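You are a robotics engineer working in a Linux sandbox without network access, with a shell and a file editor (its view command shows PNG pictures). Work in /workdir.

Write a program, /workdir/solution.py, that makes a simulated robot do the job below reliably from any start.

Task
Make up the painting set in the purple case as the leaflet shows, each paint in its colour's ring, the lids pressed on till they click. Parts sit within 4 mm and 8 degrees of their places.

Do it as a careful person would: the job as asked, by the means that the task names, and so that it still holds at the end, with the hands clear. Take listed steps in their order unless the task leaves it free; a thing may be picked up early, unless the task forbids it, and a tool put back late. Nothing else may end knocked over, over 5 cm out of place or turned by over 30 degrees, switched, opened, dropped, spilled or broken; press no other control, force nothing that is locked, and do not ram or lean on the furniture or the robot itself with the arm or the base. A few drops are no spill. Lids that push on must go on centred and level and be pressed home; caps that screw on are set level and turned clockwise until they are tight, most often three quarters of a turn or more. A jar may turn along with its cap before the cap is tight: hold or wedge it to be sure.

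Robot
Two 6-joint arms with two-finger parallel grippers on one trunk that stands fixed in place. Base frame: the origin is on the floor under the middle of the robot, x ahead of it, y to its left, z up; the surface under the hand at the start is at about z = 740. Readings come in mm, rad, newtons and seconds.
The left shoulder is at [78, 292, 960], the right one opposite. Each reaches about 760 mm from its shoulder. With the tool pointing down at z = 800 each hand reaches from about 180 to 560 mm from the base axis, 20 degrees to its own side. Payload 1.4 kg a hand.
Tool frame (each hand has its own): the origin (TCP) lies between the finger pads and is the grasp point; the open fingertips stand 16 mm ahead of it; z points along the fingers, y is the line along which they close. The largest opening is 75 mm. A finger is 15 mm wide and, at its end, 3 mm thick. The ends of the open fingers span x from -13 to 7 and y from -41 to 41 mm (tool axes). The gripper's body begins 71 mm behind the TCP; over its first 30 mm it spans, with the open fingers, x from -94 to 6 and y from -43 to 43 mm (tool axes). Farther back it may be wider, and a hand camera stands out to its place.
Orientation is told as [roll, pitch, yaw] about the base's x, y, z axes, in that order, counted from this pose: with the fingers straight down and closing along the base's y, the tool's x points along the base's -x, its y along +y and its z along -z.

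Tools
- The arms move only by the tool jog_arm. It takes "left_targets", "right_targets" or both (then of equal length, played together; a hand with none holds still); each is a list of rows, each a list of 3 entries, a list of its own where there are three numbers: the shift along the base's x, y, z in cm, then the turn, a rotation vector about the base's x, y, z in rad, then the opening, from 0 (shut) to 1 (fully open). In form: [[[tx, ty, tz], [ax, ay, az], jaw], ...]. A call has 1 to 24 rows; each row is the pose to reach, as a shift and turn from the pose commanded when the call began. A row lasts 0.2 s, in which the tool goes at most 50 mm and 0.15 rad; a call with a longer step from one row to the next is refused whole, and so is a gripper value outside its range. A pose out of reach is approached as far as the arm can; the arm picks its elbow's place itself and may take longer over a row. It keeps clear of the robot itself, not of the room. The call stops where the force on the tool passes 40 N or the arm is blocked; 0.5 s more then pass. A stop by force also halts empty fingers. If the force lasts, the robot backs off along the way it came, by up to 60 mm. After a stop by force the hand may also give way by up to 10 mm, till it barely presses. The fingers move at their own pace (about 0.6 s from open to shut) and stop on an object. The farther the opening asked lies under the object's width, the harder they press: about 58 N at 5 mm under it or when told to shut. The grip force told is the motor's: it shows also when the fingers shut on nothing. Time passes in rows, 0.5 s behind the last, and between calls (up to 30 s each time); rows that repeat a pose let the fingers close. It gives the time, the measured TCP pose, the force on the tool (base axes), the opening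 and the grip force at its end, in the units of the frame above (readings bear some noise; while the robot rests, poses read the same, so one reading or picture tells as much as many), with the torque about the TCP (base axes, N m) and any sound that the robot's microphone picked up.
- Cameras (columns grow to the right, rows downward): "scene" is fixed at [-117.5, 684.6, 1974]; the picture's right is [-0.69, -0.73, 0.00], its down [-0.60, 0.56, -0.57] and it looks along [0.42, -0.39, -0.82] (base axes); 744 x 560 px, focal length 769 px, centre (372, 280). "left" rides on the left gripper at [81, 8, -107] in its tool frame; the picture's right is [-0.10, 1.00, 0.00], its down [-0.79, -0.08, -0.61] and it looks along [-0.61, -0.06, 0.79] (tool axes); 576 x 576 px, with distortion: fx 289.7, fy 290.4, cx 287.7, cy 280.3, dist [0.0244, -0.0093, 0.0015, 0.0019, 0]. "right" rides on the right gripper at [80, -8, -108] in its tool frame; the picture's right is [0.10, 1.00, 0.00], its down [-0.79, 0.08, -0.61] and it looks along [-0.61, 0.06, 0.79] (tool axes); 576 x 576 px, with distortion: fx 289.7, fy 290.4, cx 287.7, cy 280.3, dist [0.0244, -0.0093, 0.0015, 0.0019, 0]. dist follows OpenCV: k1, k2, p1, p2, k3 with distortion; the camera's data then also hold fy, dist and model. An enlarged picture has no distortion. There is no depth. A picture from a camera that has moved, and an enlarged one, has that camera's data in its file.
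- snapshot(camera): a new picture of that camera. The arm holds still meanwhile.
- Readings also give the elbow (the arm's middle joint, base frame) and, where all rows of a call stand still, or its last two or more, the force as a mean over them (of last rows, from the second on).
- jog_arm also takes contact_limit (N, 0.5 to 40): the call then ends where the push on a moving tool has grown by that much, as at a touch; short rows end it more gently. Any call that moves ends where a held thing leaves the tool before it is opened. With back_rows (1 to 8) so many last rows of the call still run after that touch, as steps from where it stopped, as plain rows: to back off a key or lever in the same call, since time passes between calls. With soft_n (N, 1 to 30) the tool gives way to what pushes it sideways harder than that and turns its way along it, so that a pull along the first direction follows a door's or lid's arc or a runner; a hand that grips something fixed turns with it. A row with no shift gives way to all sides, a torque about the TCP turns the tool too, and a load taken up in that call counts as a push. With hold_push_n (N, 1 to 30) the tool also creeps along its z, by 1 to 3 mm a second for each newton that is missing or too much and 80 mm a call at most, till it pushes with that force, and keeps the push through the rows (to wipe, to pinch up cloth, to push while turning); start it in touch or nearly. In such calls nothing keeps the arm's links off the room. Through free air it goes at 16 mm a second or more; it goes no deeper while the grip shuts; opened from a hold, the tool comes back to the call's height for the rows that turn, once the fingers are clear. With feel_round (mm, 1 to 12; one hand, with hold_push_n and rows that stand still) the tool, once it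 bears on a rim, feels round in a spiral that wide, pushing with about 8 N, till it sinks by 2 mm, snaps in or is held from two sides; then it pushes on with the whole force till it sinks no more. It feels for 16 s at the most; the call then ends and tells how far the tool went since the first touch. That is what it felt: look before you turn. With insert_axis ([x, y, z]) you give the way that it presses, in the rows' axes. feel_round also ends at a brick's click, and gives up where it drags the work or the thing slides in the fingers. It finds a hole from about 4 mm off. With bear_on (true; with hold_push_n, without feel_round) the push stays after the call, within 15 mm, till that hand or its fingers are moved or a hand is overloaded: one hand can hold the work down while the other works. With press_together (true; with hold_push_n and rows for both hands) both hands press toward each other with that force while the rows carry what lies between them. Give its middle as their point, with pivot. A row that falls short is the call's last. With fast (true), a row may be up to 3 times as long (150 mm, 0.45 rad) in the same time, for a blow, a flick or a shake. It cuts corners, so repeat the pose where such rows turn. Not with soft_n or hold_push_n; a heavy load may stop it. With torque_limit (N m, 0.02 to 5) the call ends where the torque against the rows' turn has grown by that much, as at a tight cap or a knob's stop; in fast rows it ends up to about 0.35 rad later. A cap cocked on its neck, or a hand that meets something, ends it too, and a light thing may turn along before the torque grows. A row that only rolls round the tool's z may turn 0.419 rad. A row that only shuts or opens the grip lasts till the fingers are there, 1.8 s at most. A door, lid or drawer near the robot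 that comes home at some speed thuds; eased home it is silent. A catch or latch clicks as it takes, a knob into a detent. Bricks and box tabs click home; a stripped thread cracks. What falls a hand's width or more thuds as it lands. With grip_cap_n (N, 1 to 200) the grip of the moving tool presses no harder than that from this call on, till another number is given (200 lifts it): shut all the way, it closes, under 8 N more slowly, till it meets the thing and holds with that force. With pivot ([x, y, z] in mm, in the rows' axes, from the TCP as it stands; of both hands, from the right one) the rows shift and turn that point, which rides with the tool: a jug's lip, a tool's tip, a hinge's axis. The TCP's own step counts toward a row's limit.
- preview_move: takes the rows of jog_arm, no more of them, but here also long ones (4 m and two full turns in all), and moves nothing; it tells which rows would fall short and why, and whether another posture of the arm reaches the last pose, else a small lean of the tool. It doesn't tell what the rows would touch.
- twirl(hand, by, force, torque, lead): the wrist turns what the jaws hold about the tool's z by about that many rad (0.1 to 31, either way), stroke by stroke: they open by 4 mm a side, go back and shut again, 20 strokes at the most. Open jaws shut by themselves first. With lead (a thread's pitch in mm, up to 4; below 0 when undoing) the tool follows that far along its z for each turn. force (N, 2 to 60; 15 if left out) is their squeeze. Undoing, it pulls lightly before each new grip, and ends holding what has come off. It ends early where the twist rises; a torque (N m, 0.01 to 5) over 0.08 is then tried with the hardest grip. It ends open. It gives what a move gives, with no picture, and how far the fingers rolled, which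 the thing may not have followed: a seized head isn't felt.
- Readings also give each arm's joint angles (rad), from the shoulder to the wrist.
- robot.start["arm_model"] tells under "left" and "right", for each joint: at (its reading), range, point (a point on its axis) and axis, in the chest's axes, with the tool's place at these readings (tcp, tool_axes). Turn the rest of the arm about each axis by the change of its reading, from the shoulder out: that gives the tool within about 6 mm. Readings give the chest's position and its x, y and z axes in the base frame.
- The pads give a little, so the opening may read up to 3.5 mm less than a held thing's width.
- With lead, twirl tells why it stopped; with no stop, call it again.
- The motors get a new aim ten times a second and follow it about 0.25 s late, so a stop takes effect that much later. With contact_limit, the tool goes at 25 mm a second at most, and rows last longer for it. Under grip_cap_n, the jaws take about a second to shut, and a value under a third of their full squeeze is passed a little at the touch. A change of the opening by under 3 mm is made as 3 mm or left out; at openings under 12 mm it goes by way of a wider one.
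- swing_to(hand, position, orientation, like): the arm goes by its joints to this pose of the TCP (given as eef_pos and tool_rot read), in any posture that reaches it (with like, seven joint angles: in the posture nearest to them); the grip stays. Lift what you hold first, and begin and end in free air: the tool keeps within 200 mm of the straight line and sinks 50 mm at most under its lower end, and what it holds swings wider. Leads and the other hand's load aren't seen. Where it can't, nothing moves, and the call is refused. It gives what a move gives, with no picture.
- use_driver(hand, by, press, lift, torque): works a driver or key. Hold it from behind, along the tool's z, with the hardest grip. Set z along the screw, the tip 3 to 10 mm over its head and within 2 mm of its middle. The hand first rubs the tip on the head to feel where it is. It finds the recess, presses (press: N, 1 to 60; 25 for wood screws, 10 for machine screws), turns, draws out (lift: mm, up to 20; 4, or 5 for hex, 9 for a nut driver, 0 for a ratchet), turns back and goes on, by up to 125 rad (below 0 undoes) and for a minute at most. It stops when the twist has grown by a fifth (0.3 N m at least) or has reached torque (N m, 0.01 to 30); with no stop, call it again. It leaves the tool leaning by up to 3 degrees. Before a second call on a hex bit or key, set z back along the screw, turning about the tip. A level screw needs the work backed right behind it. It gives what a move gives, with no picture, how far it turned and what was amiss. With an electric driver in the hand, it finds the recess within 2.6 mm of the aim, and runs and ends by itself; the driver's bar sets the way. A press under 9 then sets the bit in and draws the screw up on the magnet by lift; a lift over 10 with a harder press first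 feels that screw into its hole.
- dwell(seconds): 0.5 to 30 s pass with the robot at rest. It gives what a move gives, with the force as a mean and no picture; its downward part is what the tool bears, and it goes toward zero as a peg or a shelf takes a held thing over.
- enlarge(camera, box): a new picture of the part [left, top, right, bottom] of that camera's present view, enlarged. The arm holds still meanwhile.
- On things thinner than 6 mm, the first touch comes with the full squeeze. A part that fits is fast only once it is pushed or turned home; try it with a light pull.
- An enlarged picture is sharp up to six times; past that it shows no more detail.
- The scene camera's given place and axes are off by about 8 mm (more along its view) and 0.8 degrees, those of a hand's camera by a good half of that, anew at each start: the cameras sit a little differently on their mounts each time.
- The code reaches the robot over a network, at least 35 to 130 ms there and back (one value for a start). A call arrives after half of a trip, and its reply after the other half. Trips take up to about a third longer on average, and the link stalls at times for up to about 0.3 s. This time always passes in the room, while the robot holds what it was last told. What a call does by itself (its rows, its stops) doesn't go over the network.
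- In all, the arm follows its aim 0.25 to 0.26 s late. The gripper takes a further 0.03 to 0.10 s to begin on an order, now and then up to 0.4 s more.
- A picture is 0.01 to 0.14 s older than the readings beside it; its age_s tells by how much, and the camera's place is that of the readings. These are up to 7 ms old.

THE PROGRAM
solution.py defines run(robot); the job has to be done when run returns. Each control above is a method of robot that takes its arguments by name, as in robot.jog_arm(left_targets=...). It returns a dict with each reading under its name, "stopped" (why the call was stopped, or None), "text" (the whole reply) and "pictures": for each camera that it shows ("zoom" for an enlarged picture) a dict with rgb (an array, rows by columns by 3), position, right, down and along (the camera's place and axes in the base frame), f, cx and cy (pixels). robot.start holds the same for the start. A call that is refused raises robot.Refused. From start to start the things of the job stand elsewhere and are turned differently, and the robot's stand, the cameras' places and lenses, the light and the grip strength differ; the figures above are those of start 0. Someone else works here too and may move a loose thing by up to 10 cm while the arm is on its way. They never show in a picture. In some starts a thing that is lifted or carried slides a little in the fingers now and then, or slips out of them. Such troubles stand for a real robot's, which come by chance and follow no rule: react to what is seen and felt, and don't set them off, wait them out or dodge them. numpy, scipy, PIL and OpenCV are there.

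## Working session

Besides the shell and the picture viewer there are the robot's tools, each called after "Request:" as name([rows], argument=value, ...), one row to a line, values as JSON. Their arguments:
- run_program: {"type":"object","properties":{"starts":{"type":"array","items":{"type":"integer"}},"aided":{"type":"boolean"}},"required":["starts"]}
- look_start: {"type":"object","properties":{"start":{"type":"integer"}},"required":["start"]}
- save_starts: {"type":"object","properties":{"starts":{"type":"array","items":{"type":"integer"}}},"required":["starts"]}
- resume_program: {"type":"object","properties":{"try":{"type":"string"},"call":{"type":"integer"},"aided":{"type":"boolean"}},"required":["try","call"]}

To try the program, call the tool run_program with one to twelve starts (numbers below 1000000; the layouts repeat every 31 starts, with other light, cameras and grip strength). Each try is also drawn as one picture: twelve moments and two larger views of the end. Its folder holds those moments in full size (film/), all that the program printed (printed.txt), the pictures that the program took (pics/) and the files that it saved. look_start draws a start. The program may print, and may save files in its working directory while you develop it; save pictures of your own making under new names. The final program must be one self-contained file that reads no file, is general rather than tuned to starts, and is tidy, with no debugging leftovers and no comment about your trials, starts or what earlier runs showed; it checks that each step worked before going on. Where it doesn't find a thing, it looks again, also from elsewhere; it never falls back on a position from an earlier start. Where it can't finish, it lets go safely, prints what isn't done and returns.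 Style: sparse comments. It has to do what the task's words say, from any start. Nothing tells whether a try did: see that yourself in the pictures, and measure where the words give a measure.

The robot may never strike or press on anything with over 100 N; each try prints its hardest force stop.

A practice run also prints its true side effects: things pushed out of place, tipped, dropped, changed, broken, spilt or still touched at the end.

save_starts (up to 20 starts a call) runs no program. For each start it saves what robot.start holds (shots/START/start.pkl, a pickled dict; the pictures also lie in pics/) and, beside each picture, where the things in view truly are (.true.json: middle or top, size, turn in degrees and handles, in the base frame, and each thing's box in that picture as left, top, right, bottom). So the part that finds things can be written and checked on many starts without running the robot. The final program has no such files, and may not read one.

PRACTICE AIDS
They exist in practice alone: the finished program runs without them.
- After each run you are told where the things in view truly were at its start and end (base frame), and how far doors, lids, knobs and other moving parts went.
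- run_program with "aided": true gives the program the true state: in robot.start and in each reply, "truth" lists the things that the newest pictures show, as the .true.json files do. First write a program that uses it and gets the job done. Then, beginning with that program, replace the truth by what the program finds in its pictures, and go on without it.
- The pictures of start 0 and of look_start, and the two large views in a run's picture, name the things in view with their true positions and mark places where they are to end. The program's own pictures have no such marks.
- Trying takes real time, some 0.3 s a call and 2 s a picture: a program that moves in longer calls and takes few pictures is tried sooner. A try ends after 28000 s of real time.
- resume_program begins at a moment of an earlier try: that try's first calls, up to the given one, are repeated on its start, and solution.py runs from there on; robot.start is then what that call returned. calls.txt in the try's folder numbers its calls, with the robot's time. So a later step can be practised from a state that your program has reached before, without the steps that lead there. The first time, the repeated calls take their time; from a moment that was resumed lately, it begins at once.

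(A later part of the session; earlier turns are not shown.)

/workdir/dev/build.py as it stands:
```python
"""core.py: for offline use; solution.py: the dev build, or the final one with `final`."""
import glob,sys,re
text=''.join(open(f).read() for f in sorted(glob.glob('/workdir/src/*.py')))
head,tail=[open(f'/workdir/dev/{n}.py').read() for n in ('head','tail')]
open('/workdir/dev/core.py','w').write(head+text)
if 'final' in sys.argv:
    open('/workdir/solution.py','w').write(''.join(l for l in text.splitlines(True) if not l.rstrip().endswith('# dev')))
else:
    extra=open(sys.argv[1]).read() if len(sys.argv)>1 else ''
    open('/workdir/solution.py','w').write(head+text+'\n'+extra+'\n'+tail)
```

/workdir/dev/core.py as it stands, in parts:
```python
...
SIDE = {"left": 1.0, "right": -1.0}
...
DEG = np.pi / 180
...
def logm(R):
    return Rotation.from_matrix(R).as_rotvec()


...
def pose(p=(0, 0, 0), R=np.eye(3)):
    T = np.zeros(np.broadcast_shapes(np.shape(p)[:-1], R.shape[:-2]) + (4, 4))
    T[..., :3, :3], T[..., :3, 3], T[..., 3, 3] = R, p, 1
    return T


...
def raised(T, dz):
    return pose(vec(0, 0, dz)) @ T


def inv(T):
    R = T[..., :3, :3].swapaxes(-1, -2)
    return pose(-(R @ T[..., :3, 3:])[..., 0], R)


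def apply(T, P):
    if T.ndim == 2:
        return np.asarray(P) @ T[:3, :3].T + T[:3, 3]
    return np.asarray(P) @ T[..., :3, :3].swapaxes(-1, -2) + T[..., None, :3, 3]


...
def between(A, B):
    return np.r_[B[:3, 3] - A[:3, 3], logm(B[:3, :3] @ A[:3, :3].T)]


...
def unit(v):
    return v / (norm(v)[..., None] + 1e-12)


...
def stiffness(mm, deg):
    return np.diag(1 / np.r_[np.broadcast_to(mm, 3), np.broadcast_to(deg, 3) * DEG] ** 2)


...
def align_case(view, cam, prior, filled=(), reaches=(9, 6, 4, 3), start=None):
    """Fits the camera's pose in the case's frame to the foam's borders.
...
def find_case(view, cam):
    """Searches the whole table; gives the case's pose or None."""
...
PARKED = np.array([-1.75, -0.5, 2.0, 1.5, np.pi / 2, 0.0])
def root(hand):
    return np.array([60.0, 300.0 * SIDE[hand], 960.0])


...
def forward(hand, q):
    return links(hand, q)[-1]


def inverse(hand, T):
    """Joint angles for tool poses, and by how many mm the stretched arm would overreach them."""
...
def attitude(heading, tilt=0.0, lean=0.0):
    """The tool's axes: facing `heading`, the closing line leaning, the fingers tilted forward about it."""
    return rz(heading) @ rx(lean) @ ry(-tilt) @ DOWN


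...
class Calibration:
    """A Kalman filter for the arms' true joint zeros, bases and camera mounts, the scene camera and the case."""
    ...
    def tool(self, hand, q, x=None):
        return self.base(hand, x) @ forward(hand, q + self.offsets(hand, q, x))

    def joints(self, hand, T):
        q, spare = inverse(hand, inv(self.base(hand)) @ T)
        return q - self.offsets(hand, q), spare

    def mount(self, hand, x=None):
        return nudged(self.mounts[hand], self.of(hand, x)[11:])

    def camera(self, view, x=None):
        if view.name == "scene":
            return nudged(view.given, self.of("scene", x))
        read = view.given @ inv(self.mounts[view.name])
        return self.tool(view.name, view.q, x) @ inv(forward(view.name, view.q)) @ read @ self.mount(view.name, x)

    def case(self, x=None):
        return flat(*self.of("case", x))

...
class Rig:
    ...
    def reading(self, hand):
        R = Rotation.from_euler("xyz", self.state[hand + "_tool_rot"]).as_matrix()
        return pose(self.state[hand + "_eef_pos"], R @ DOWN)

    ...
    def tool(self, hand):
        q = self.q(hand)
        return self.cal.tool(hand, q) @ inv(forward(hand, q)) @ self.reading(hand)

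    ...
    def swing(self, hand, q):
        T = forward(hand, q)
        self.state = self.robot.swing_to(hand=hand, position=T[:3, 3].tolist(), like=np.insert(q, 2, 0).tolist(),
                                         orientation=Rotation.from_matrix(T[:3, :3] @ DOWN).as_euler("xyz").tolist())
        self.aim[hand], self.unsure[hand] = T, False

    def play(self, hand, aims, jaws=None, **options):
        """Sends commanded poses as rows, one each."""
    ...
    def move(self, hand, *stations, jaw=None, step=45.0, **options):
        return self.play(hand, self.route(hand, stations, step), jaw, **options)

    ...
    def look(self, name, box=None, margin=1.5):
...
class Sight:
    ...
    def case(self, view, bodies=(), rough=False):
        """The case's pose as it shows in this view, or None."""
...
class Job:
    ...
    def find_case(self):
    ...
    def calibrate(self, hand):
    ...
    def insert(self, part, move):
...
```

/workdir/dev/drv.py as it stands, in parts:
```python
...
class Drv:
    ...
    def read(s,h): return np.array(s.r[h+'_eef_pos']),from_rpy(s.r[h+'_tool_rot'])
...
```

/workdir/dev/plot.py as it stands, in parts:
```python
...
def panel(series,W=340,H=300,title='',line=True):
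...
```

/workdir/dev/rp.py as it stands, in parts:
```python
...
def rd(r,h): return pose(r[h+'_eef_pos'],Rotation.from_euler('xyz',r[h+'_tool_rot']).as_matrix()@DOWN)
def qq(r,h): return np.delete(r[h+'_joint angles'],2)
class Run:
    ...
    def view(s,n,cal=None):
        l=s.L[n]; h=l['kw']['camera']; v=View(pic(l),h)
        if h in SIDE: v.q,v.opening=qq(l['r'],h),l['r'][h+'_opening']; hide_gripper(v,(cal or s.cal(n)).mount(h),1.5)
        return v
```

View /tmp/m.png

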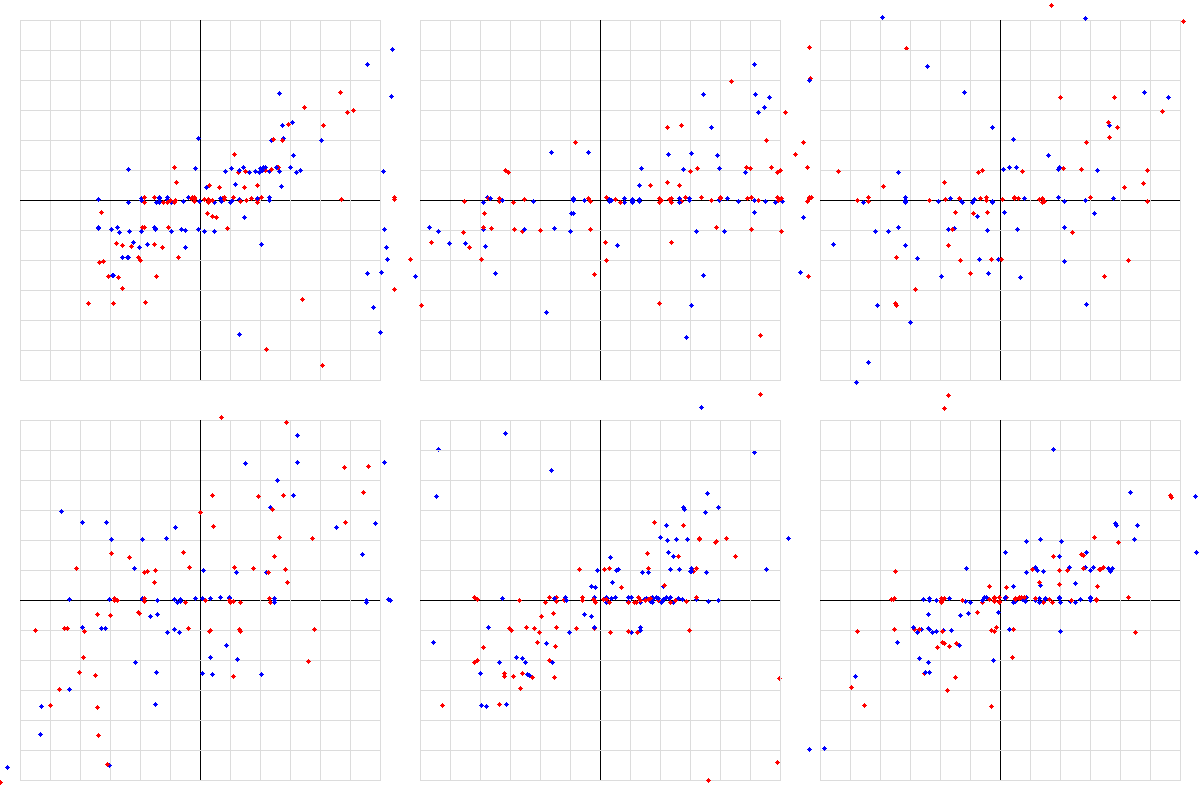

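```bash
cd /workdir && cat > dev/e3.py <<'E'
def _run(self):
    rig=self.rig; rng=np.random.default_rng(int(abs(rig.reading('left')[0,3])*10))
    for hand in SIDE: rig.swing(hand, PARKED)
    rig.parked = {hand: True for hand in SIDE}
    self.find_case(); h='left' if self.cal.x[41]>0 else 'right'; self.calibrate(h)
    tag=lambda t,**k:rig.robot.note(tag=t,h=h,aim=rig.aim[h],cx=self.cal.x.copy(),mount=self.cal.mounts[h],**k)
    for place,hd,tilt in (((-68,-61),30,0),((56,68),-20,19)):
        p=apply(self.cal.case(),np.r_[place,50.]); d=p-root(h)
        T=pose(p,attitude(np.arctan2(d[1],d[0])+hd*DEG,tilt*DEG))
        if self.cal.joints(h,T)[1]<5: T=pose(p-60*unit(d*[1,1,0]),T[:3,:3])
        rig.move(h,raised(T,30)); rig.move(h,T,step=8)
        c0=inverse(h,rig.aim[h])[0]; go=lambda cs:rig.play(h,list(forward(h,np.array(cs))))
        down=self.cal.joints(h,raised(T,-5))[0]-self.cal.joints(h,T)[0]; s=np.where(down<0,-1,1)
        for k in range(4):
            tag('creep'); rig.state=rig.robot.dwell(seconds=0.5*2**k)
        tag('creep')
        for i,k in enumerate(np.r_[1:6,4:-9:-1,-7:6]):
            go([c0+s*k*0.003]); 
            if i%3==0: rig.look(h)
            tag('stair',pic=i%3==0)
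        for mode in ('fast','slow','dither'):
            for k in range(7):
                c=c0+rng.normal(0,0.002,6); B=s*np.array([14,26,18,18,14,14])/1000
                if mode=='fast': go([c-B,c-B,c-B/2,c])
                if mode=='slow': go([c-B,c-B]+[c-B*f for f in (.6,.4,.25,.12,.04,0)])
                if mode=='dither': go([c+B*f for f in np.repeat([-.7,.55,-.42,.3,-.2,.1,0],2)])
                tag(mode)
                if k%2:
                    go([c+down*f for f in (.4,.8,1)]); tag(mode+'+')
Job.run=_run
def note(*a): pass
E
python3 dev/build.py dev/e3.py
```

```text
(no output)
```

Request:
run_program(starts=[6,12,22], aided=true)

```text
start 6: the program ran to its end; ended at 220 s after 171 calls; force stops 0; side effects: none; picture: runs/016_start6/film.png
truly, at the start (base frame, mm): painting set case middle [419.0, 75.0, 749.0], turned -90.0 degrees; chunky plaster star middle [629.0, 511.0, 749.0], turned -34.0 degrees; chunky plaster butterfly middle [607.0, 71.0, 749.0], turned 142.0 degrees; chunky plaster daisy middle [295.0, 531.0, 749.0], turned -39.0 degrees; chunky plaster frog middle [581.0, 198.0, 749.0], turned 118.0 degrees; chunky plaster heart middle [251.0, 171.0, 749.0], turned 8.0 degrees; chunky plaster paw middle [551.0, 441.0, 751.0], turned 137.0 degrees; red paint pot middle [502.0, -152.0, 755.0], turned -141.0 degrees; yellow paint pot middle [378.0, -234.0, 755.0], turned -24.0 degrees; green paint pot middle [627.0, -52.0, 755.0], turned -46.0 degrees; blue paint pot middle [264.0, 47.0, 755.0], turned -75.0 degrees; pink paint pot middle [252.0, -224.0, 755.0], turned -60.0 degrees; chunky paint brush middle [272.0, 400.0, 757.0], turned -174.0 degrees; chunky paint brush middle [316.0, 405.0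, 757.0], turned -174.0 degrees; paint pot lid middle [249.0, -68.0, 746.0], turned 59.0 degrees; paint pot lid middle [660.0, -230.0, 746.0], turned -151.0 degrees
truly, at the end (base frame, mm): painting set case middle [419.0, 75.0, 749.0], turned -90.0 degrees; chunky plaster star middle [629.0, 511.0, 749.0], turned -34.0 degrees; chunky plaster butterfly middle [607.0, 71.0, 749.0], turned 142.0 degrees; chunky plaster daisy middle [295.0, 531.0, 749.0], turned -39.0 degrees; chunky plaster frog middle [581.0, 198.0, 749.0], turned 118.0 degrees; chunky plaster heart middle [251.0, 171.0, 749.0], turned 8.0 degrees; chunky plaster paw middle [551.0, 441.0, 751.0], turned 137.0 degrees; red paint pot middle [502.0, -152.0, 755.0], turned -141.0 degrees; yellow paint pot middle [378.0, -234.0, 755.0], turned -24.0 degrees; green paint pot middle [627.0, -52.0, 755.0], turned -46.0 degrees; blue paint pot middle [264.0, 47.0, 755.0], turned -75.0 degrees; pink paint pot middle [252.0, -224.0, 755.0], turned -60.0 degrees; chunky paint brush middle [272.0, 400.0, 757.0], turned -174.0 degrees; chunky paint brush middle [316.0, 405.0, 757.0], turned -174.0 degrees; paint pot lid middle [249.0, -68.0, 746.0], turned 59.0 degrees; paint pot lid middle [660.0, -230.0, 746.0], turned -151.0 degrees

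start 12: the program ran to its end; ended at 224 s after 171 calls; force stops 0; side effects: none; picture: runs/016_start12/film.png
truly, at the start (base frame, mm): painting set case middle [369.0, -25.0, 749.0], turned -90.0 degrees; chunky plaster star middle [366.0, 365.0, 752.0], turned -179.0 degrees; chunky plaster butterfly middle [528.0, 16.0, 749.0], turned 147.0 degrees; chunky plaster daisy middle [447.0, 414.0, 751.0], turned 154.0 degrees; chunky plaster frog middle [578.0, 350.0, 749.0], turned 82.0 degrees; chunky plaster heart middle [340.0, 191.0, 752.0], turned -35.0 degrees; red paint pot middle [571.0, -163.0, 755.0], turned 35.0 degrees; yellow paint pot middle [563.0, -438.0, 755.0], turned 174.0 degrees; green paint pot middle [363.0, -234.0, 755.0], turned -88.0 degrees; blue paint pot middle [638.0, -305.0, 755.0], turned 142.0 degrees; pink paint pot middle [432.0, -366.0, 755.0], turned -85.0 degrees; chunky paint brush middle [202.0, 290.0, 757.0], turned 174.0 degrees; chunky paint brush middle [246.0, 286.0, 757.0], turned 174.0 degrees; paint pot lid middle [266.0, -297.0, 746.0], turned 90.0 degrees; paint pot lid middle [554.0, -98.0, 746.0], turned 164.0 degrees; paint pot lid middle [371.0, -326.0, 746.0], turned 50.0 degrees
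truly, at the end (base frame, mm): painting set case middle [369.0, -25.0, 749.0], turned -90.0 degrees; chunky plaster star middle [366.0, 365.0, 752.0], turned -179.0 degrees; chunky plaster butterfly middle [528.0, 16.0, 749.0], turned 147.0 degrees; chunky plaster daisy middle [447.0, 414.0, 751.0], turned 154.0 degrees; chunky plaster frog middle [578.0, 350.0, 749.0], turned 82.0 degrees; chunky plaster heart middle [340.0, 191.0, 752.0], turned -35.0 degrees; chunky plaster paw middle [381.0, 490.0, 749.0], turned 97.0 degrees; red paint pot middle [571.0, -163.0, 755.0], turned 35.0 degrees; yellow paint pot middle [563.0, -438.0, 755.0], turned 174.0 degrees; green paint pot middle [363.0, -234.0, 755.0], turned -88.0 degrees; blue paint pot middle [638.0, -305.0, 755.0], turned 142.0 degrees; pink paint pot middle [432.0, -366.0, 755.0], turned -85.0 degrees; chunky paint brush middle [202.0, 290.0, 757.0], turned 174.0 degrees; chunky paint brush middle [246.0, 286.0, 757.0], turned 174.0 degrees; paint pot lid middle [266.0, -297.0, 746.0], turned 90.0 degrees; paint pot lid middle [554.0, -98.0, 746.0], turned 164.0 degrees

start 22: the program ran to its end; ended at 217 s after 171 calls; force stops 0; side effects: none; picture: runs/016_start22/film.png
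truly, at the start (base frame, mm): painting set case middle [447.0, -70.0, 749.0], turned 86.0 degrees; chunky plaster star middle [423.0, 165.0, 752.0], turned -60.0 degrees; chunky plaster butterfly middle [273.0, 87.0, 749.0], turned -173.0 degrees; chunky plaster daisy middle [633.0, 242.0, 749.0], turned 116.0 degrees; chunky plaster frog middle [633.0, 120.0, 749.0], turned 19.0 degrees; chunky plaster heart middle [650.0, 365.0, 749.0], turned 149.0 degrees; red paint pot middle [549.0, -357.0, 755.0], turned 23.0 degrees; yellow paint pot middle [576.0, -422.0, 755.0], turned 154.0 degrees; green paint pot middle [474.0, -550.0, 755.0], turned -61.0 degrees; blue paint pot middle [238.0, -350.0, 755.0], turned 153.0 degrees; pink paint pot middle [346.0, -301.0, 755.0], turned -79.0 degrees; chunky paint brush middle [268.0, 197.0, 757.0], turned 177.0 degrees; chunky paint brush middle [312.0, 195.0, 757.0], turned 177.0 degrees; paint pot lid middle [269.0, -412.0, 746.0], turned 76.0 degrees; paint pot lid middle [487.0, -449.0, 746.0], turned 125.0 degrees; paint pot lid middle [354.0, -448.0, 746.0], turned -79.0 degrees
truly, at the end (base frame, mm): painting set case middle [447.0, -70.0, 749.0], turned 86.0 degrees; chunky plaster star middle [423.0, 165.0, 752.0], turned -60.0 degrees; chunky plaster butterfly middle [273.0, 87.0, 749.0], turned -173.0 degrees; chunky plaster daisy middle [633.0, 242.0, 749.0], turned 116.0 degrees; chunky plaster frog middle [633.0, 120.0, 749.0], turned 19.0 degrees; chunky plaster heart middle [650.0, 365.0, 749.0], turned 149.0 degrees; chunky plaster paw middle [357.0, 441.0, 749.0], turned -37.0 degrees; red paint pot middle [549.0, -357.0, 755.0], turned 23.0 degrees; yellow paint pot middle [576.0, -422.0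, 755.0], turned 154.0 degrees; green paint pot middle [474.0, -550.0, 755.0], turned -61.0 degrees; blue paint pot middle [238.0, -350.0, 755.0], turned 153.0 degrees; pink paint pot middle [346.0, -301.0, 755.0], turned -79.0 degrees; chunky paint brush middle [268.0, 197.0, 757.0], turned 177.0 degrees; chunky paint brush middle [312.0, 195.0, 757.0], turned 177.0 degrees; paint pot lid middle [269.0, -412.0, 746.0], turned 76.0 degrees; paint pot lid middle [487.0, -449.0, 746.0], turned 125.0 degrees
```

```bash
cd /workdir; cat > dev/l4.py <<'E'
import sys; sys.path.insert(0,'/workdir/dev')
from rp import *; from plot import panel
def fine(h,r):
    q=qq(r,h); T=rd(r,h); F=forward(h,q)
    J=np.array([between(F,forward(h,q+1e-5*e))/1e-5 for e in np.eye(6)]).T
    W=stiffness(0.12,0.1)
    return q+np.linalg.solve(J.T@W@J+np.eye(6)/0.0006**2,J.T@W@between(F,T))
def events(name):
    R=Run(name); out=[]
    for l in R.all:
        if 'tag' in l and 'aim' in l:
            r=R.L[l['n']]['r']; h=l['h']; out.append(dict(l,c=inverse(h,l['aim'])[0],q=fine(h,r),T=rd(r,h),r=r))
    return R,out
if __name__=='__main__':
  ims=[]
  for name in sys.argv[1:]:
    R,E=events(name); half=len(E)//2
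    for E in (E[:half],E[half:]):
        print(name,E[0]['q'].round(2))
        C=[e for e in E if e['tag']=='creep']; print(' creep',[(e['T'][:3,3]-C[0]['T'][:3,3]).round(1).tolist() for e in C[1:]])
        S=[C[-1]]+[e for e in E if e['tag']=='stair']
        ims.append(np.hstack([panel([([1000*(e['c'][j]-S[0]['c'][j]) for e in S],[1000*(e['q'][j]-S[0]['c'][j]) for e in S])],W=260,H=200,title='') for j in range(6)]))
        for m in ('fast','slow','dither'):
            X=np.array([e['T'][:3,3]-e['aim'][:3,3] for e in E if e['tag']==m]); Q=np.array([e['c']-e['q'] for e in E if e['tag']==m])*1000
            D=np.array([(b['T'][:3,3]-a['T'][:3,3])-(b['aim'][:3,3]-a['aim'][:3,3]) for a,b in zip(E,E[1:]) if b['tag']==m+'+'])
            print(f' {m:6s}',X.mean(0),'sd',X.std(0).round(2).tolist(),'lag',Q.mean(0),'sd',Q.std(0),'| on',D.mean(0),D.std(0))
  cv2.imwrite('/tmp/m.png',np.vstack(ims))
E
python3 dev/l4.py 016_start6 016_start12 016_start22
```

```text
016_start6 [0.5 0.6 1.9 0.6 1.6 0.5]
 creep [[-0.1, 0.0, 0.0], [-0.1, 0.0, 0.0], [-0.1, 0.0, -0.1], [-0.2, 0.1, -0.2]]
 fast   [2.  0.4 2.3] sd [0.61, 0.45, 1.07] lag [ 2.9  6.9  0.5  0.8 -0.9  2.5] sd [1.3 2.6 5.5 6.5 1.3 1.2] | on [-0.5 -0.1 -0.3] [0.3 0.3 0.7]
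 slow   [1.7 1.1 1.6] sd [0.51, 0.46, 0.46] lag [ 3.7  5.9 -0.8  1.5 -2.1  3.9] sd [1.  2.  2.2 3.1 2.1 0.9] | on [0.5 0.  0.7] [0.6 0.1 0.5]
 dither [-0.3  0.8 -0.5] sd [1.1, 0.96, 0.72] lag [ 1.7 -0.3 -2.2  1.3  0.4  0.7] sd [1.8 2.3 4.5 3.3 1.2 2.6] | on [ 1.3 -1.2  2.3] [0.7 0.8 1.4]
016_start6 [ 0.6  0.9  1.3  0.6  1.5 -0.3]
 creep [[0.4, 1.8, -1.0], [0.4, 1.8, -1.0], [0.5, 1.8, -1.1], [0.5, 1.8, -1.1]]
 fast   [2.6 1.  4.6] sd [0.23, 0.79, 1.29] lag [ 5.3 10.1 -1.6  1.4  3.2  3.3] sd [1.6 3.6 5.  5.  1.8 1.5] | on [-1.  -0.4  0.4] [0.5 0.9 0.8]
 slow   [1.8 0.4 3.9] sd [0.51, 0.45, 0.94] lag [ 3.2  8.5 -1.8  1.6  2.9  3.5] sd [1.1 2.7 4.2 3.1 2.1 1.7] | on [0.1 0.1 0.6] [0.6 0.3 1.1]
 dither [-0.5  0.6 -0.2] sd [0.71, 1.02, 0.83] lag [-0.   2.  -4.3  1.5 -1.2 -0.5] sd [1.4 5.  8.9 7.2 1.8 2.4] | on [ 1.2 -0.2  3.6] [0.2 0.3 0.8]
016_start12 [ 1.   0.8  1.4  0.8  1.5 -0.4]
 creep [[0.4, -0.3, 0.3], [0.4, -0.3, 0.2], [0.4, -0.3, 0.1], [0.3, -0.4, 0.0]]
 fast   [2.7 0.7 4.2] sd [0.95, 0.74, 1.13] lag [ 2.6  8.5  3.  -1.7 -4.7  1.1] sd [2.2 3.1 4.2 3.4 1.6 2.6] | on [-1.  -0.8 -0.9] [0.6 0.1 0.4]
 slow   [2.2 0.6 3.3] sd [0.28, 0.52, 0.4] lag [ 2.   7.8  0.5  0.6 -3.8  1.9] sd [0.9 1.4 2.7 2.  1.7 1.3] | on [-0.5 -0.5  0.1] [0.7 0.5 0.3]
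 dither [-0.4 -1.  -0.6] sd [0.61, 0.76, 1.39] lag [ 0.   0.9 -4.5  1.4 -0.9 -0.5] sd [0.7 2.9 4.6 3.5 1.2 1.3] | on [0.7 0.7 2.6] [0.4 0.3 1.2]
016_start12 [0.6 0.6 1.8 0.4 1.7 0.4]
 creep [[0.2, -0.5, -0.2], [0.0, -0.7, -0.4], [-0.1, -0.7, -0.5], [-0.2, -0.8, -0.7]]
 fast   [ 2.1 -0.1  4.4] sd [0.65, 0.62, 0.46] lag [ 3.7 10.9 -0.6  0.8  3.2  2.4] sd [1.2 1.3 2.1 3.9 1.8 2.7] | on [-1.5 -0.1 -1.1] [0.8 0.3 0.6]
 slow   [ 1.  -0.5  3.4] sd [0.62, 0.23, 0.48] lag [ 2.9 11.2 -5.2  3.1  2.9  2.7] sd [1.3 1.2 3.  3.5 1.5 2.6] | on [0.5 0.6 0.5] [0.2 0.1 0.5]
 dither [-0.7 -0.5 -0.1] sd [0.64, 0.8, 1.06] lag [ 0.2  1.9 -3.5  0.9  0.5  0.6] sd [1.7 3.1 3.5 1.7 1.8 1.3] | on [1.2 0.8 4.3] [0.4 0.5 0.3]
016_start22 [ 0.4  1.   1.   1.   1.6 -0.5]
 creep [[-0.1, 0.0, 0.0], [-0.1, 0.0, -0.1], [-0.2, 0.0, -0.2], [-0.4, 0.0, -0.4]]
 fast   [ 2.  -1.   4.4] sd [0.45, 0.42, 1.15] lag [ 2.2  9.4  0.4 -0.8 -3.9  0.7] sd [1.3 1.6 2.9 3.1 1.6 2.5] | on [-0.  -0.4 -0.4] [0.4 0.5 1.4]
 slow   [ 1.4 -1.7  3.2] sd [0.56, 0.27, 0.96] lag [ 2.7 10.4 -6.6  3.7 -4.3  3.3] sd [0.3 2.1 1.1 1.2 1.7 1.7] | on [0.  0.6 0.7] [0.8 0.6 0.6]
 dither [-1.1 -0.2  0.1] sd [0.46, 0.43, 0.73] lag [-0.4  3.7 -7.   1.8  0.4 -0.4] sd [0.7 2.6 4.4 3.3 1.7 1.4] | on [0.7 0.1 2.9] [0.5 0.7 0.6]
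016_start22 [0.8 0.6 1.8 0.4 1.7 0.4]
 creep [[0.2, -0.2, 0.1], [0.2, -0.2, 0.1], [0.2, -0.1, 0.1], [0.2, -0.1, 0.0]]
 fast   [1.4 0.9 4.4] sd [0.6, 0.44, 0.39] lag [ 1.8 12.1 -3.6  4.2  2.5  0.2] sd [1.  3.  4.3 3.2 0.9 1.6] | on [-1.3 -0.8 -0.7] [0.2 0.7 1.2]
 slow   [0.9 0.3 3.3] sd [0.59, 0.23, 0.37] lag [ 2.3 10.9 -5.7  5.1  4.6  3.7] sd [1.5 1.1 1.7 2.2 2.2 2.5] | on [-0.   0.2  0.2] [0.1 0.2 0.4]
 dither [-1.  -0.8 -0. ] sd [0.74, 0.71, 0.51] lag [ 0.1  3.5 -6.2  2.1  1.2  0.2] sd [1.1 2.1 3.3 4.4 0.5 1.9] | on [0.7 0.8 2.3] [0.3 0.2 0.2]
```

View /tmp/m.png

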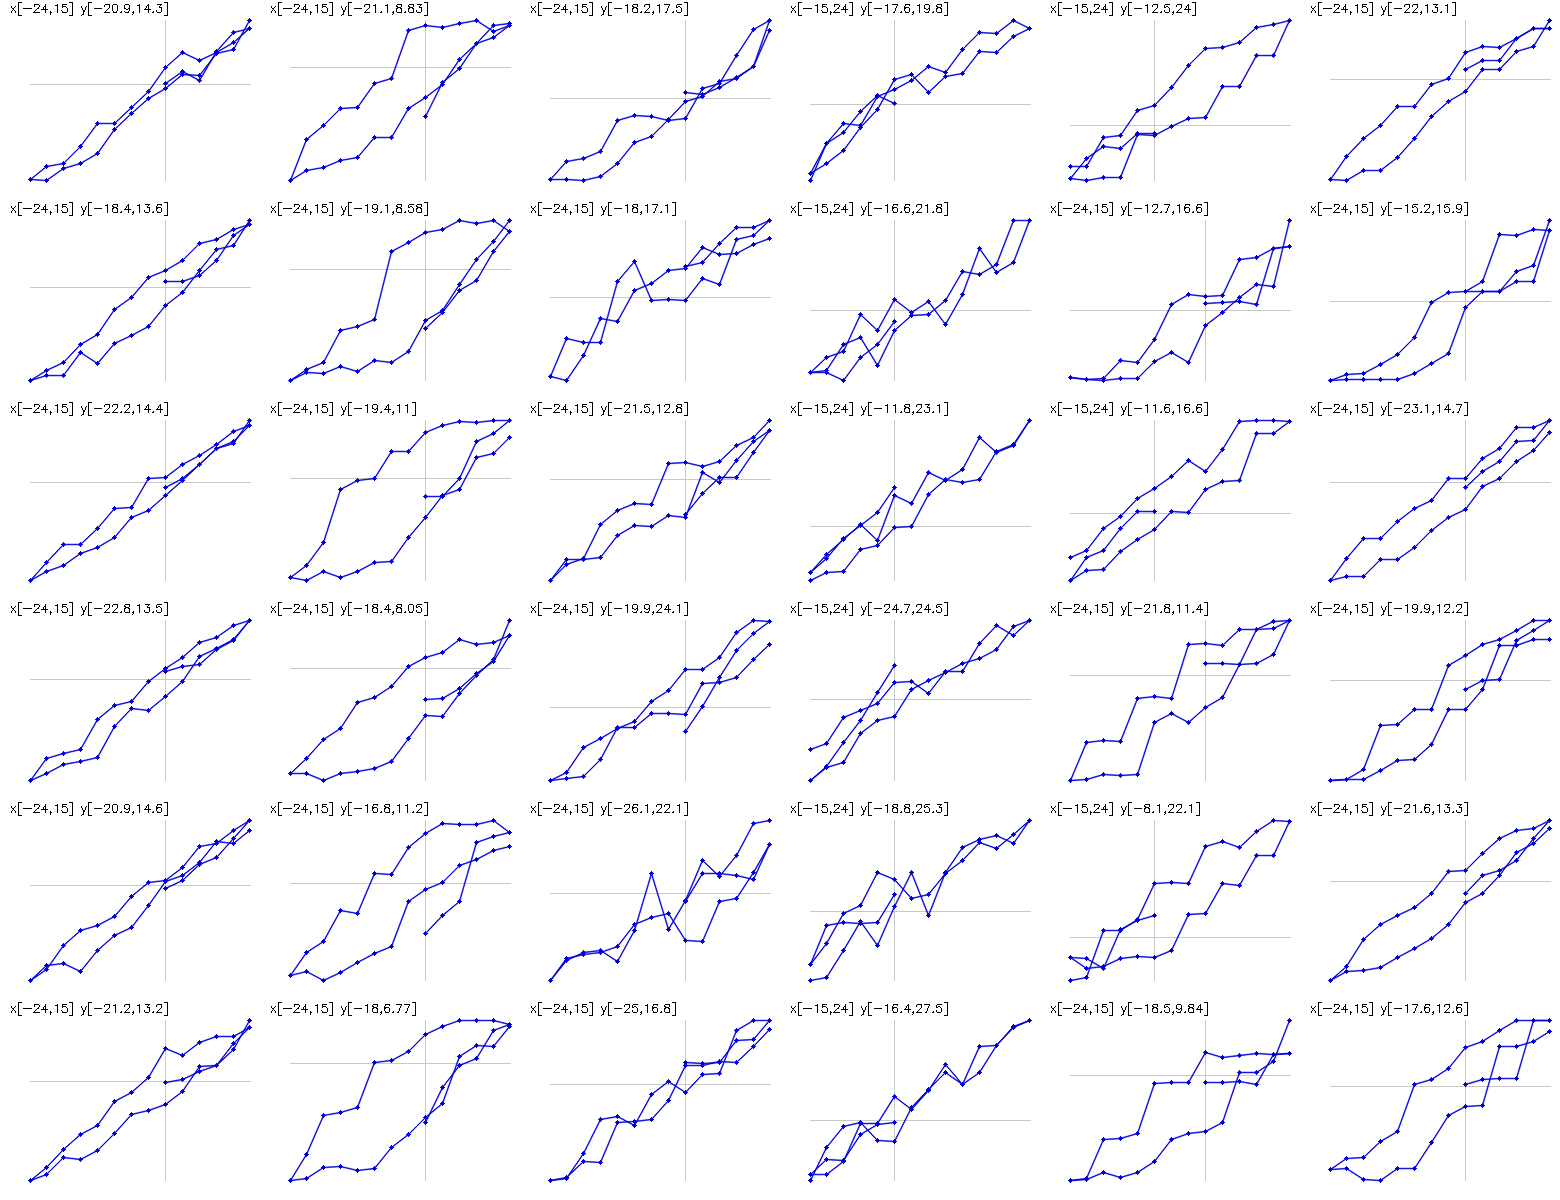

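View /tmp/m.png

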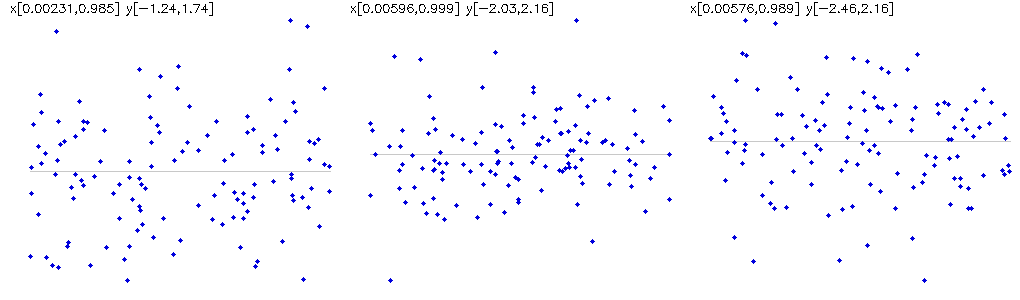

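```bash
cd /workdir && cat > dev/l5.py <<'E'
import sys; sys.path.insert(0,'/workdir/dev')
from l4 import *
ims=[];G=[]
for name in ('016_start6','016_start12','016_start22'):
    R,E=events(name); half=len(E)//2
    for E in (E[:half],E[half:]):
        S=[e for e in E if e['tag']=='stair']
        ims.append(np.hstack([panel([([(between(S[0]['aim'],e['aim'])*[1,1,1,1e3,1e3,1e3])[j] for e in S],[(between(S[0]['aim'],e['T'])*[1,1,1,1e3,1e3,1e3])[j] for e in S])],W=260,H=200) for j in range(6)]))
        Y=[];A=[]
        for m in ('fast','slow','dither'):
            g=[e for e in E if e['tag']==m]; y=np.array([between(e['aim'],e['T']) for e in g]); Y+=list(y-y.mean(0)); A+=[e['aim'][:3,3] for e in g]
        G.append((np.array(Y),np.array(A)))
for step in (0.5,0.7,1,1.3,1.5,2,2.5,3):
    print(step,[round(float(np.mean([abs(np.mean(Y[:,i]*np.exp(2j*np.pi*A[:,i]/step)))**2/Y[:,i].var()*len(Y) for Y,A in G])),1) for i in range(3)])
cv2.imwrite('/tmp/m.png',np.vstack(ims))
E
python3 dev/l5.py
```

```text
0.5 [0.6, 1.0, 1.1]
0.7 [0.9, 0.7, 1.6]
1 [1.3, 1.6, 0.8]
1.3 [0.5, 1.3, 1.1]
1.5 [0.4, 1.1, 1.2]
2 [0.7, 0.6, 0.8]
2.5 [0.8, 0.9, 1.0]
3 [0.8, 1.0, 1.1]
```

View /tmp/m.png

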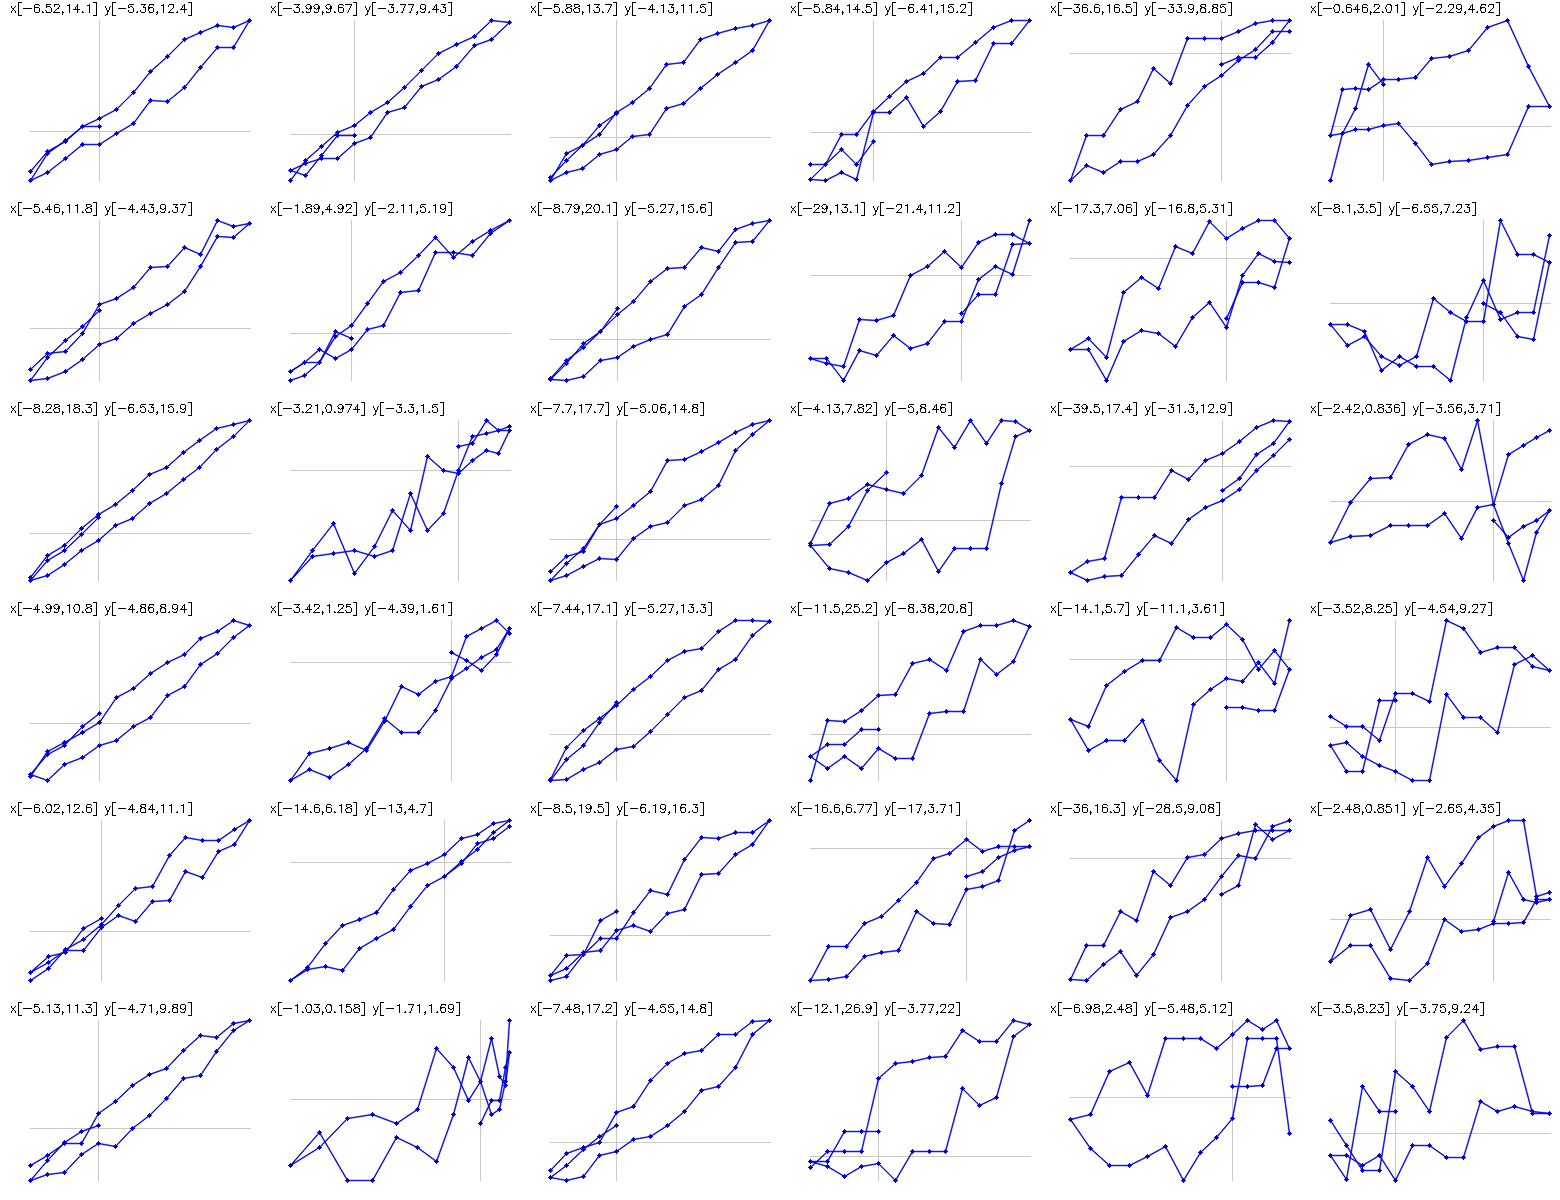

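```bash
cd /workdir && cat > dev/l6.py <<'E'
import sys; sys.path.insert(0,'/workdir/dev')
from l4 import *
np.set_printoptions(precision=2)
for name in ('016_start6','016_start12','016_start22'):
    R,E=events(name); half=len(E)//2; h=E[0]['h']
    print(name,'FK(q)-pos sd',np.std([forward(h,qq(e['r'],h))[:3,3]-e['T'][:3,3] for e in E],0))
    cal=Calibration({h:E[0]['mount']}); cal.x=E[0]['cx']
    for E in (E[:half],E[half:]):
        rows=[];eye=None
        for e in [e for e in E if e['tag']=='stair' and e['pic']]:
            v=R.view(e['n'],cal); cam=cal.camera(v); e0=inv(cal.case())@cam
            eye,H,good,share=align_case(v,e0,stiffness(10,3),reaches=(9,6,4,3,3,3))
            M=inv(cal.mount(h)); P=pose((0,0,35))
            seen=cal.case()@eye@M@P; read=cal.tool(h,v.q)@inv(forward(h,v.q))@e['T']@P
            rows.append(np.r_[seen[:3,3]-read[:3,3],seen[:3,3]-(cam@M@P)[:3,3],between(e['T'],v.given@inv(cal.mounts[h]))[:3],logm(seen[:3,:3]@read[:3,:3].T)*1e3,good])
        rows=np.array(rows); print(' mean',rows.mean(0)); print(' sd  ',rows.std(0))
        if name.endswith('6'): print((rows-rows.mean(0))[:,:12])
E
python3 dev/l6.py
```

```text
016_start6 FK(q)-pos sd [0.33 0.28 0.31]
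 mean [ -0.65  -0.73   1.    -0.17  -0.41   0.87  -0.5   -0.33   0.11  -0.7    0.18  -2.36 372.73]
 sd   [ 0.41  0.94  0.29  0.35  0.9   0.24  0.2   0.24  0.16  1.02  1.07  2.08 31.31]
[[ 0.24  0.39  0.25  0.17  0.37  0.1   0.05 -0.02  0.15  0.59 -0.26  0.24]
 [ 0.43  1.01  0.3   0.35  0.69  0.52  0.09  0.33 -0.23  0.93  0.52  2.21]
 [ 0.01 -0.68  0.21 -0.   -0.52 -0.06 -0.   -0.12  0.28 -1.12  0.15 -0.93]
 [-0.48 -1.35 -0.14 -0.37 -1.55 -0.13 -0.06  0.19 -0.02 -0.66  1.77 -3.43]
 [-0.21 -1.39 -0.65 -0.57 -1.3  -0.39  0.34 -0.09 -0.23 -1.28 -1.1  -2.2 ]
 [-0.89 -1.01 -0.28 -0.63 -1.08 -0.2  -0.25  0.07 -0.09 -1.27  0.66 -3.06]
 [ 0.04 -0.41 -0.15  0.08  0.12 -0.04 -0.04 -0.54 -0.09 -0.5  -2.02 -0.48]
 [ 0.29  0.58  0.14  0.17  0.73  0.21  0.13 -0.15 -0.06  0.96 -0.95  2.32]
 [ 0.15  1.   -0.12  0.08  0.83 -0.1   0.09  0.2  -0.03 -0.33  1.46  1.73]
 [-0.17  0.72  0.07  0.25  0.85 -0.13 -0.44 -0.14  0.19  1.74 -0.43  1.15]
 [ 0.6   1.15  0.37  0.49  0.87  0.23  0.09  0.28  0.14  0.94  0.21  2.45]]
 mean [  0.     0.21   0.68  -0.15   0.02   0.77   0.15   0.21  -0.11   0.63   1.66  -3.1  269.27]
 sd   [0.71 0.92 0.3  0.74 1.01 0.3  0.1  0.22 0.14 1.1  1.01 2.16 4.53]
[[-0.35 -0.48  0.29 -0.13 -0.15  0.19 -0.21 -0.33  0.11  0.41  0.03 -1.17]
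 [ 0.69  1.03  0.33  0.83  1.12  0.41 -0.11 -0.12 -0.07 -0.24  0.21  1.88]
 [ 0.17  0.21  0.01  0.19  0.25  0.23 -0.04 -0.06 -0.22 -0.62 -0.97  1.92]
 [-0.71 -1.02 -0.07 -0.93 -0.95 -0.08  0.19 -0.05  0.01 -0.85 -1.45 -1.16]
 [-0.93 -1.26 -0.17 -0.9  -1.54  0.06  0.03  0.29 -0.24  0.28  0.43 -3.39]
 [-0.94 -1.01 -0.36 -0.95 -1.44 -0.38  0.05  0.43  0.01  1.44  1.3  -2.64]
 [-0.68 -0.79 -0.55 -0.73 -0.86 -0.56  0.07  0.09  0.01  0.79  2.21 -2.48]
 [ 0.24  0.05 -0.29  0.09  0.22 -0.35  0.11 -0.18  0.07  0.7   0.01  0.39]
 [ 0.99  1.27  0.23  1.01  1.22  0.08 -0.05  0.    0.16  1.34 -0.19  3.2 ]
 [ 0.86  1.14  0.31  0.87  0.98  0.05 -0.05  0.17  0.25 -0.71 -0.63  2.17]
 [ 0.66  0.87  0.27  0.65  1.15  0.37 -0.   -0.24 -0.1  -2.54 -0.96  1.29]]
016_start12 FK(q)-pos sd [0.27 0.26 0.28]
 mean [  0.9   -1.75  -0.71   2.22  -1.02  -0.62  -1.41  -0.6   -0.16  -1.4   -3.23  -6.36 341.18]
 sd   [ 0.87  0.78  0.34  0.94  0.75  0.35  0.25  0.19  0.09  1.59  1.36  1.87 19.46]
 mean [ -1.06  -2.32   0.91  -0.76  -2.6    0.89  -0.3    0.29   0.02   2.46   0.98  -2.84 344.36]
 sd   [0.55 0.78 0.4  0.59 0.77 0.42 0.16 0.2  0.2  0.89 1.81 1.97 7.55]
016_start22 FK(q)-pos sd [0.27 0.28 0.31]
 mean [ -1.47  -0.65  -0.76  -1.94  -1.36  -0.66   0.48   0.68  -0.04   2.87   3.07   0.17 426.27]
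 sd   [ 0.68  1.26  0.38  0.62  1.28  0.51  0.22  0.26  0.2   1.2   1.44  1.74 11.05]
 mean [ -0.71  -0.19   0.11  -0.85  -0.23  -0.03   0.12   0.02   0.15   0.4    0.87  -1.14 438.82]
 sd   [ 0.58  0.74  0.3   0.69  0.64  0.3   0.28  0.18  0.13  1.22  0.57  1.87 27.66]
```

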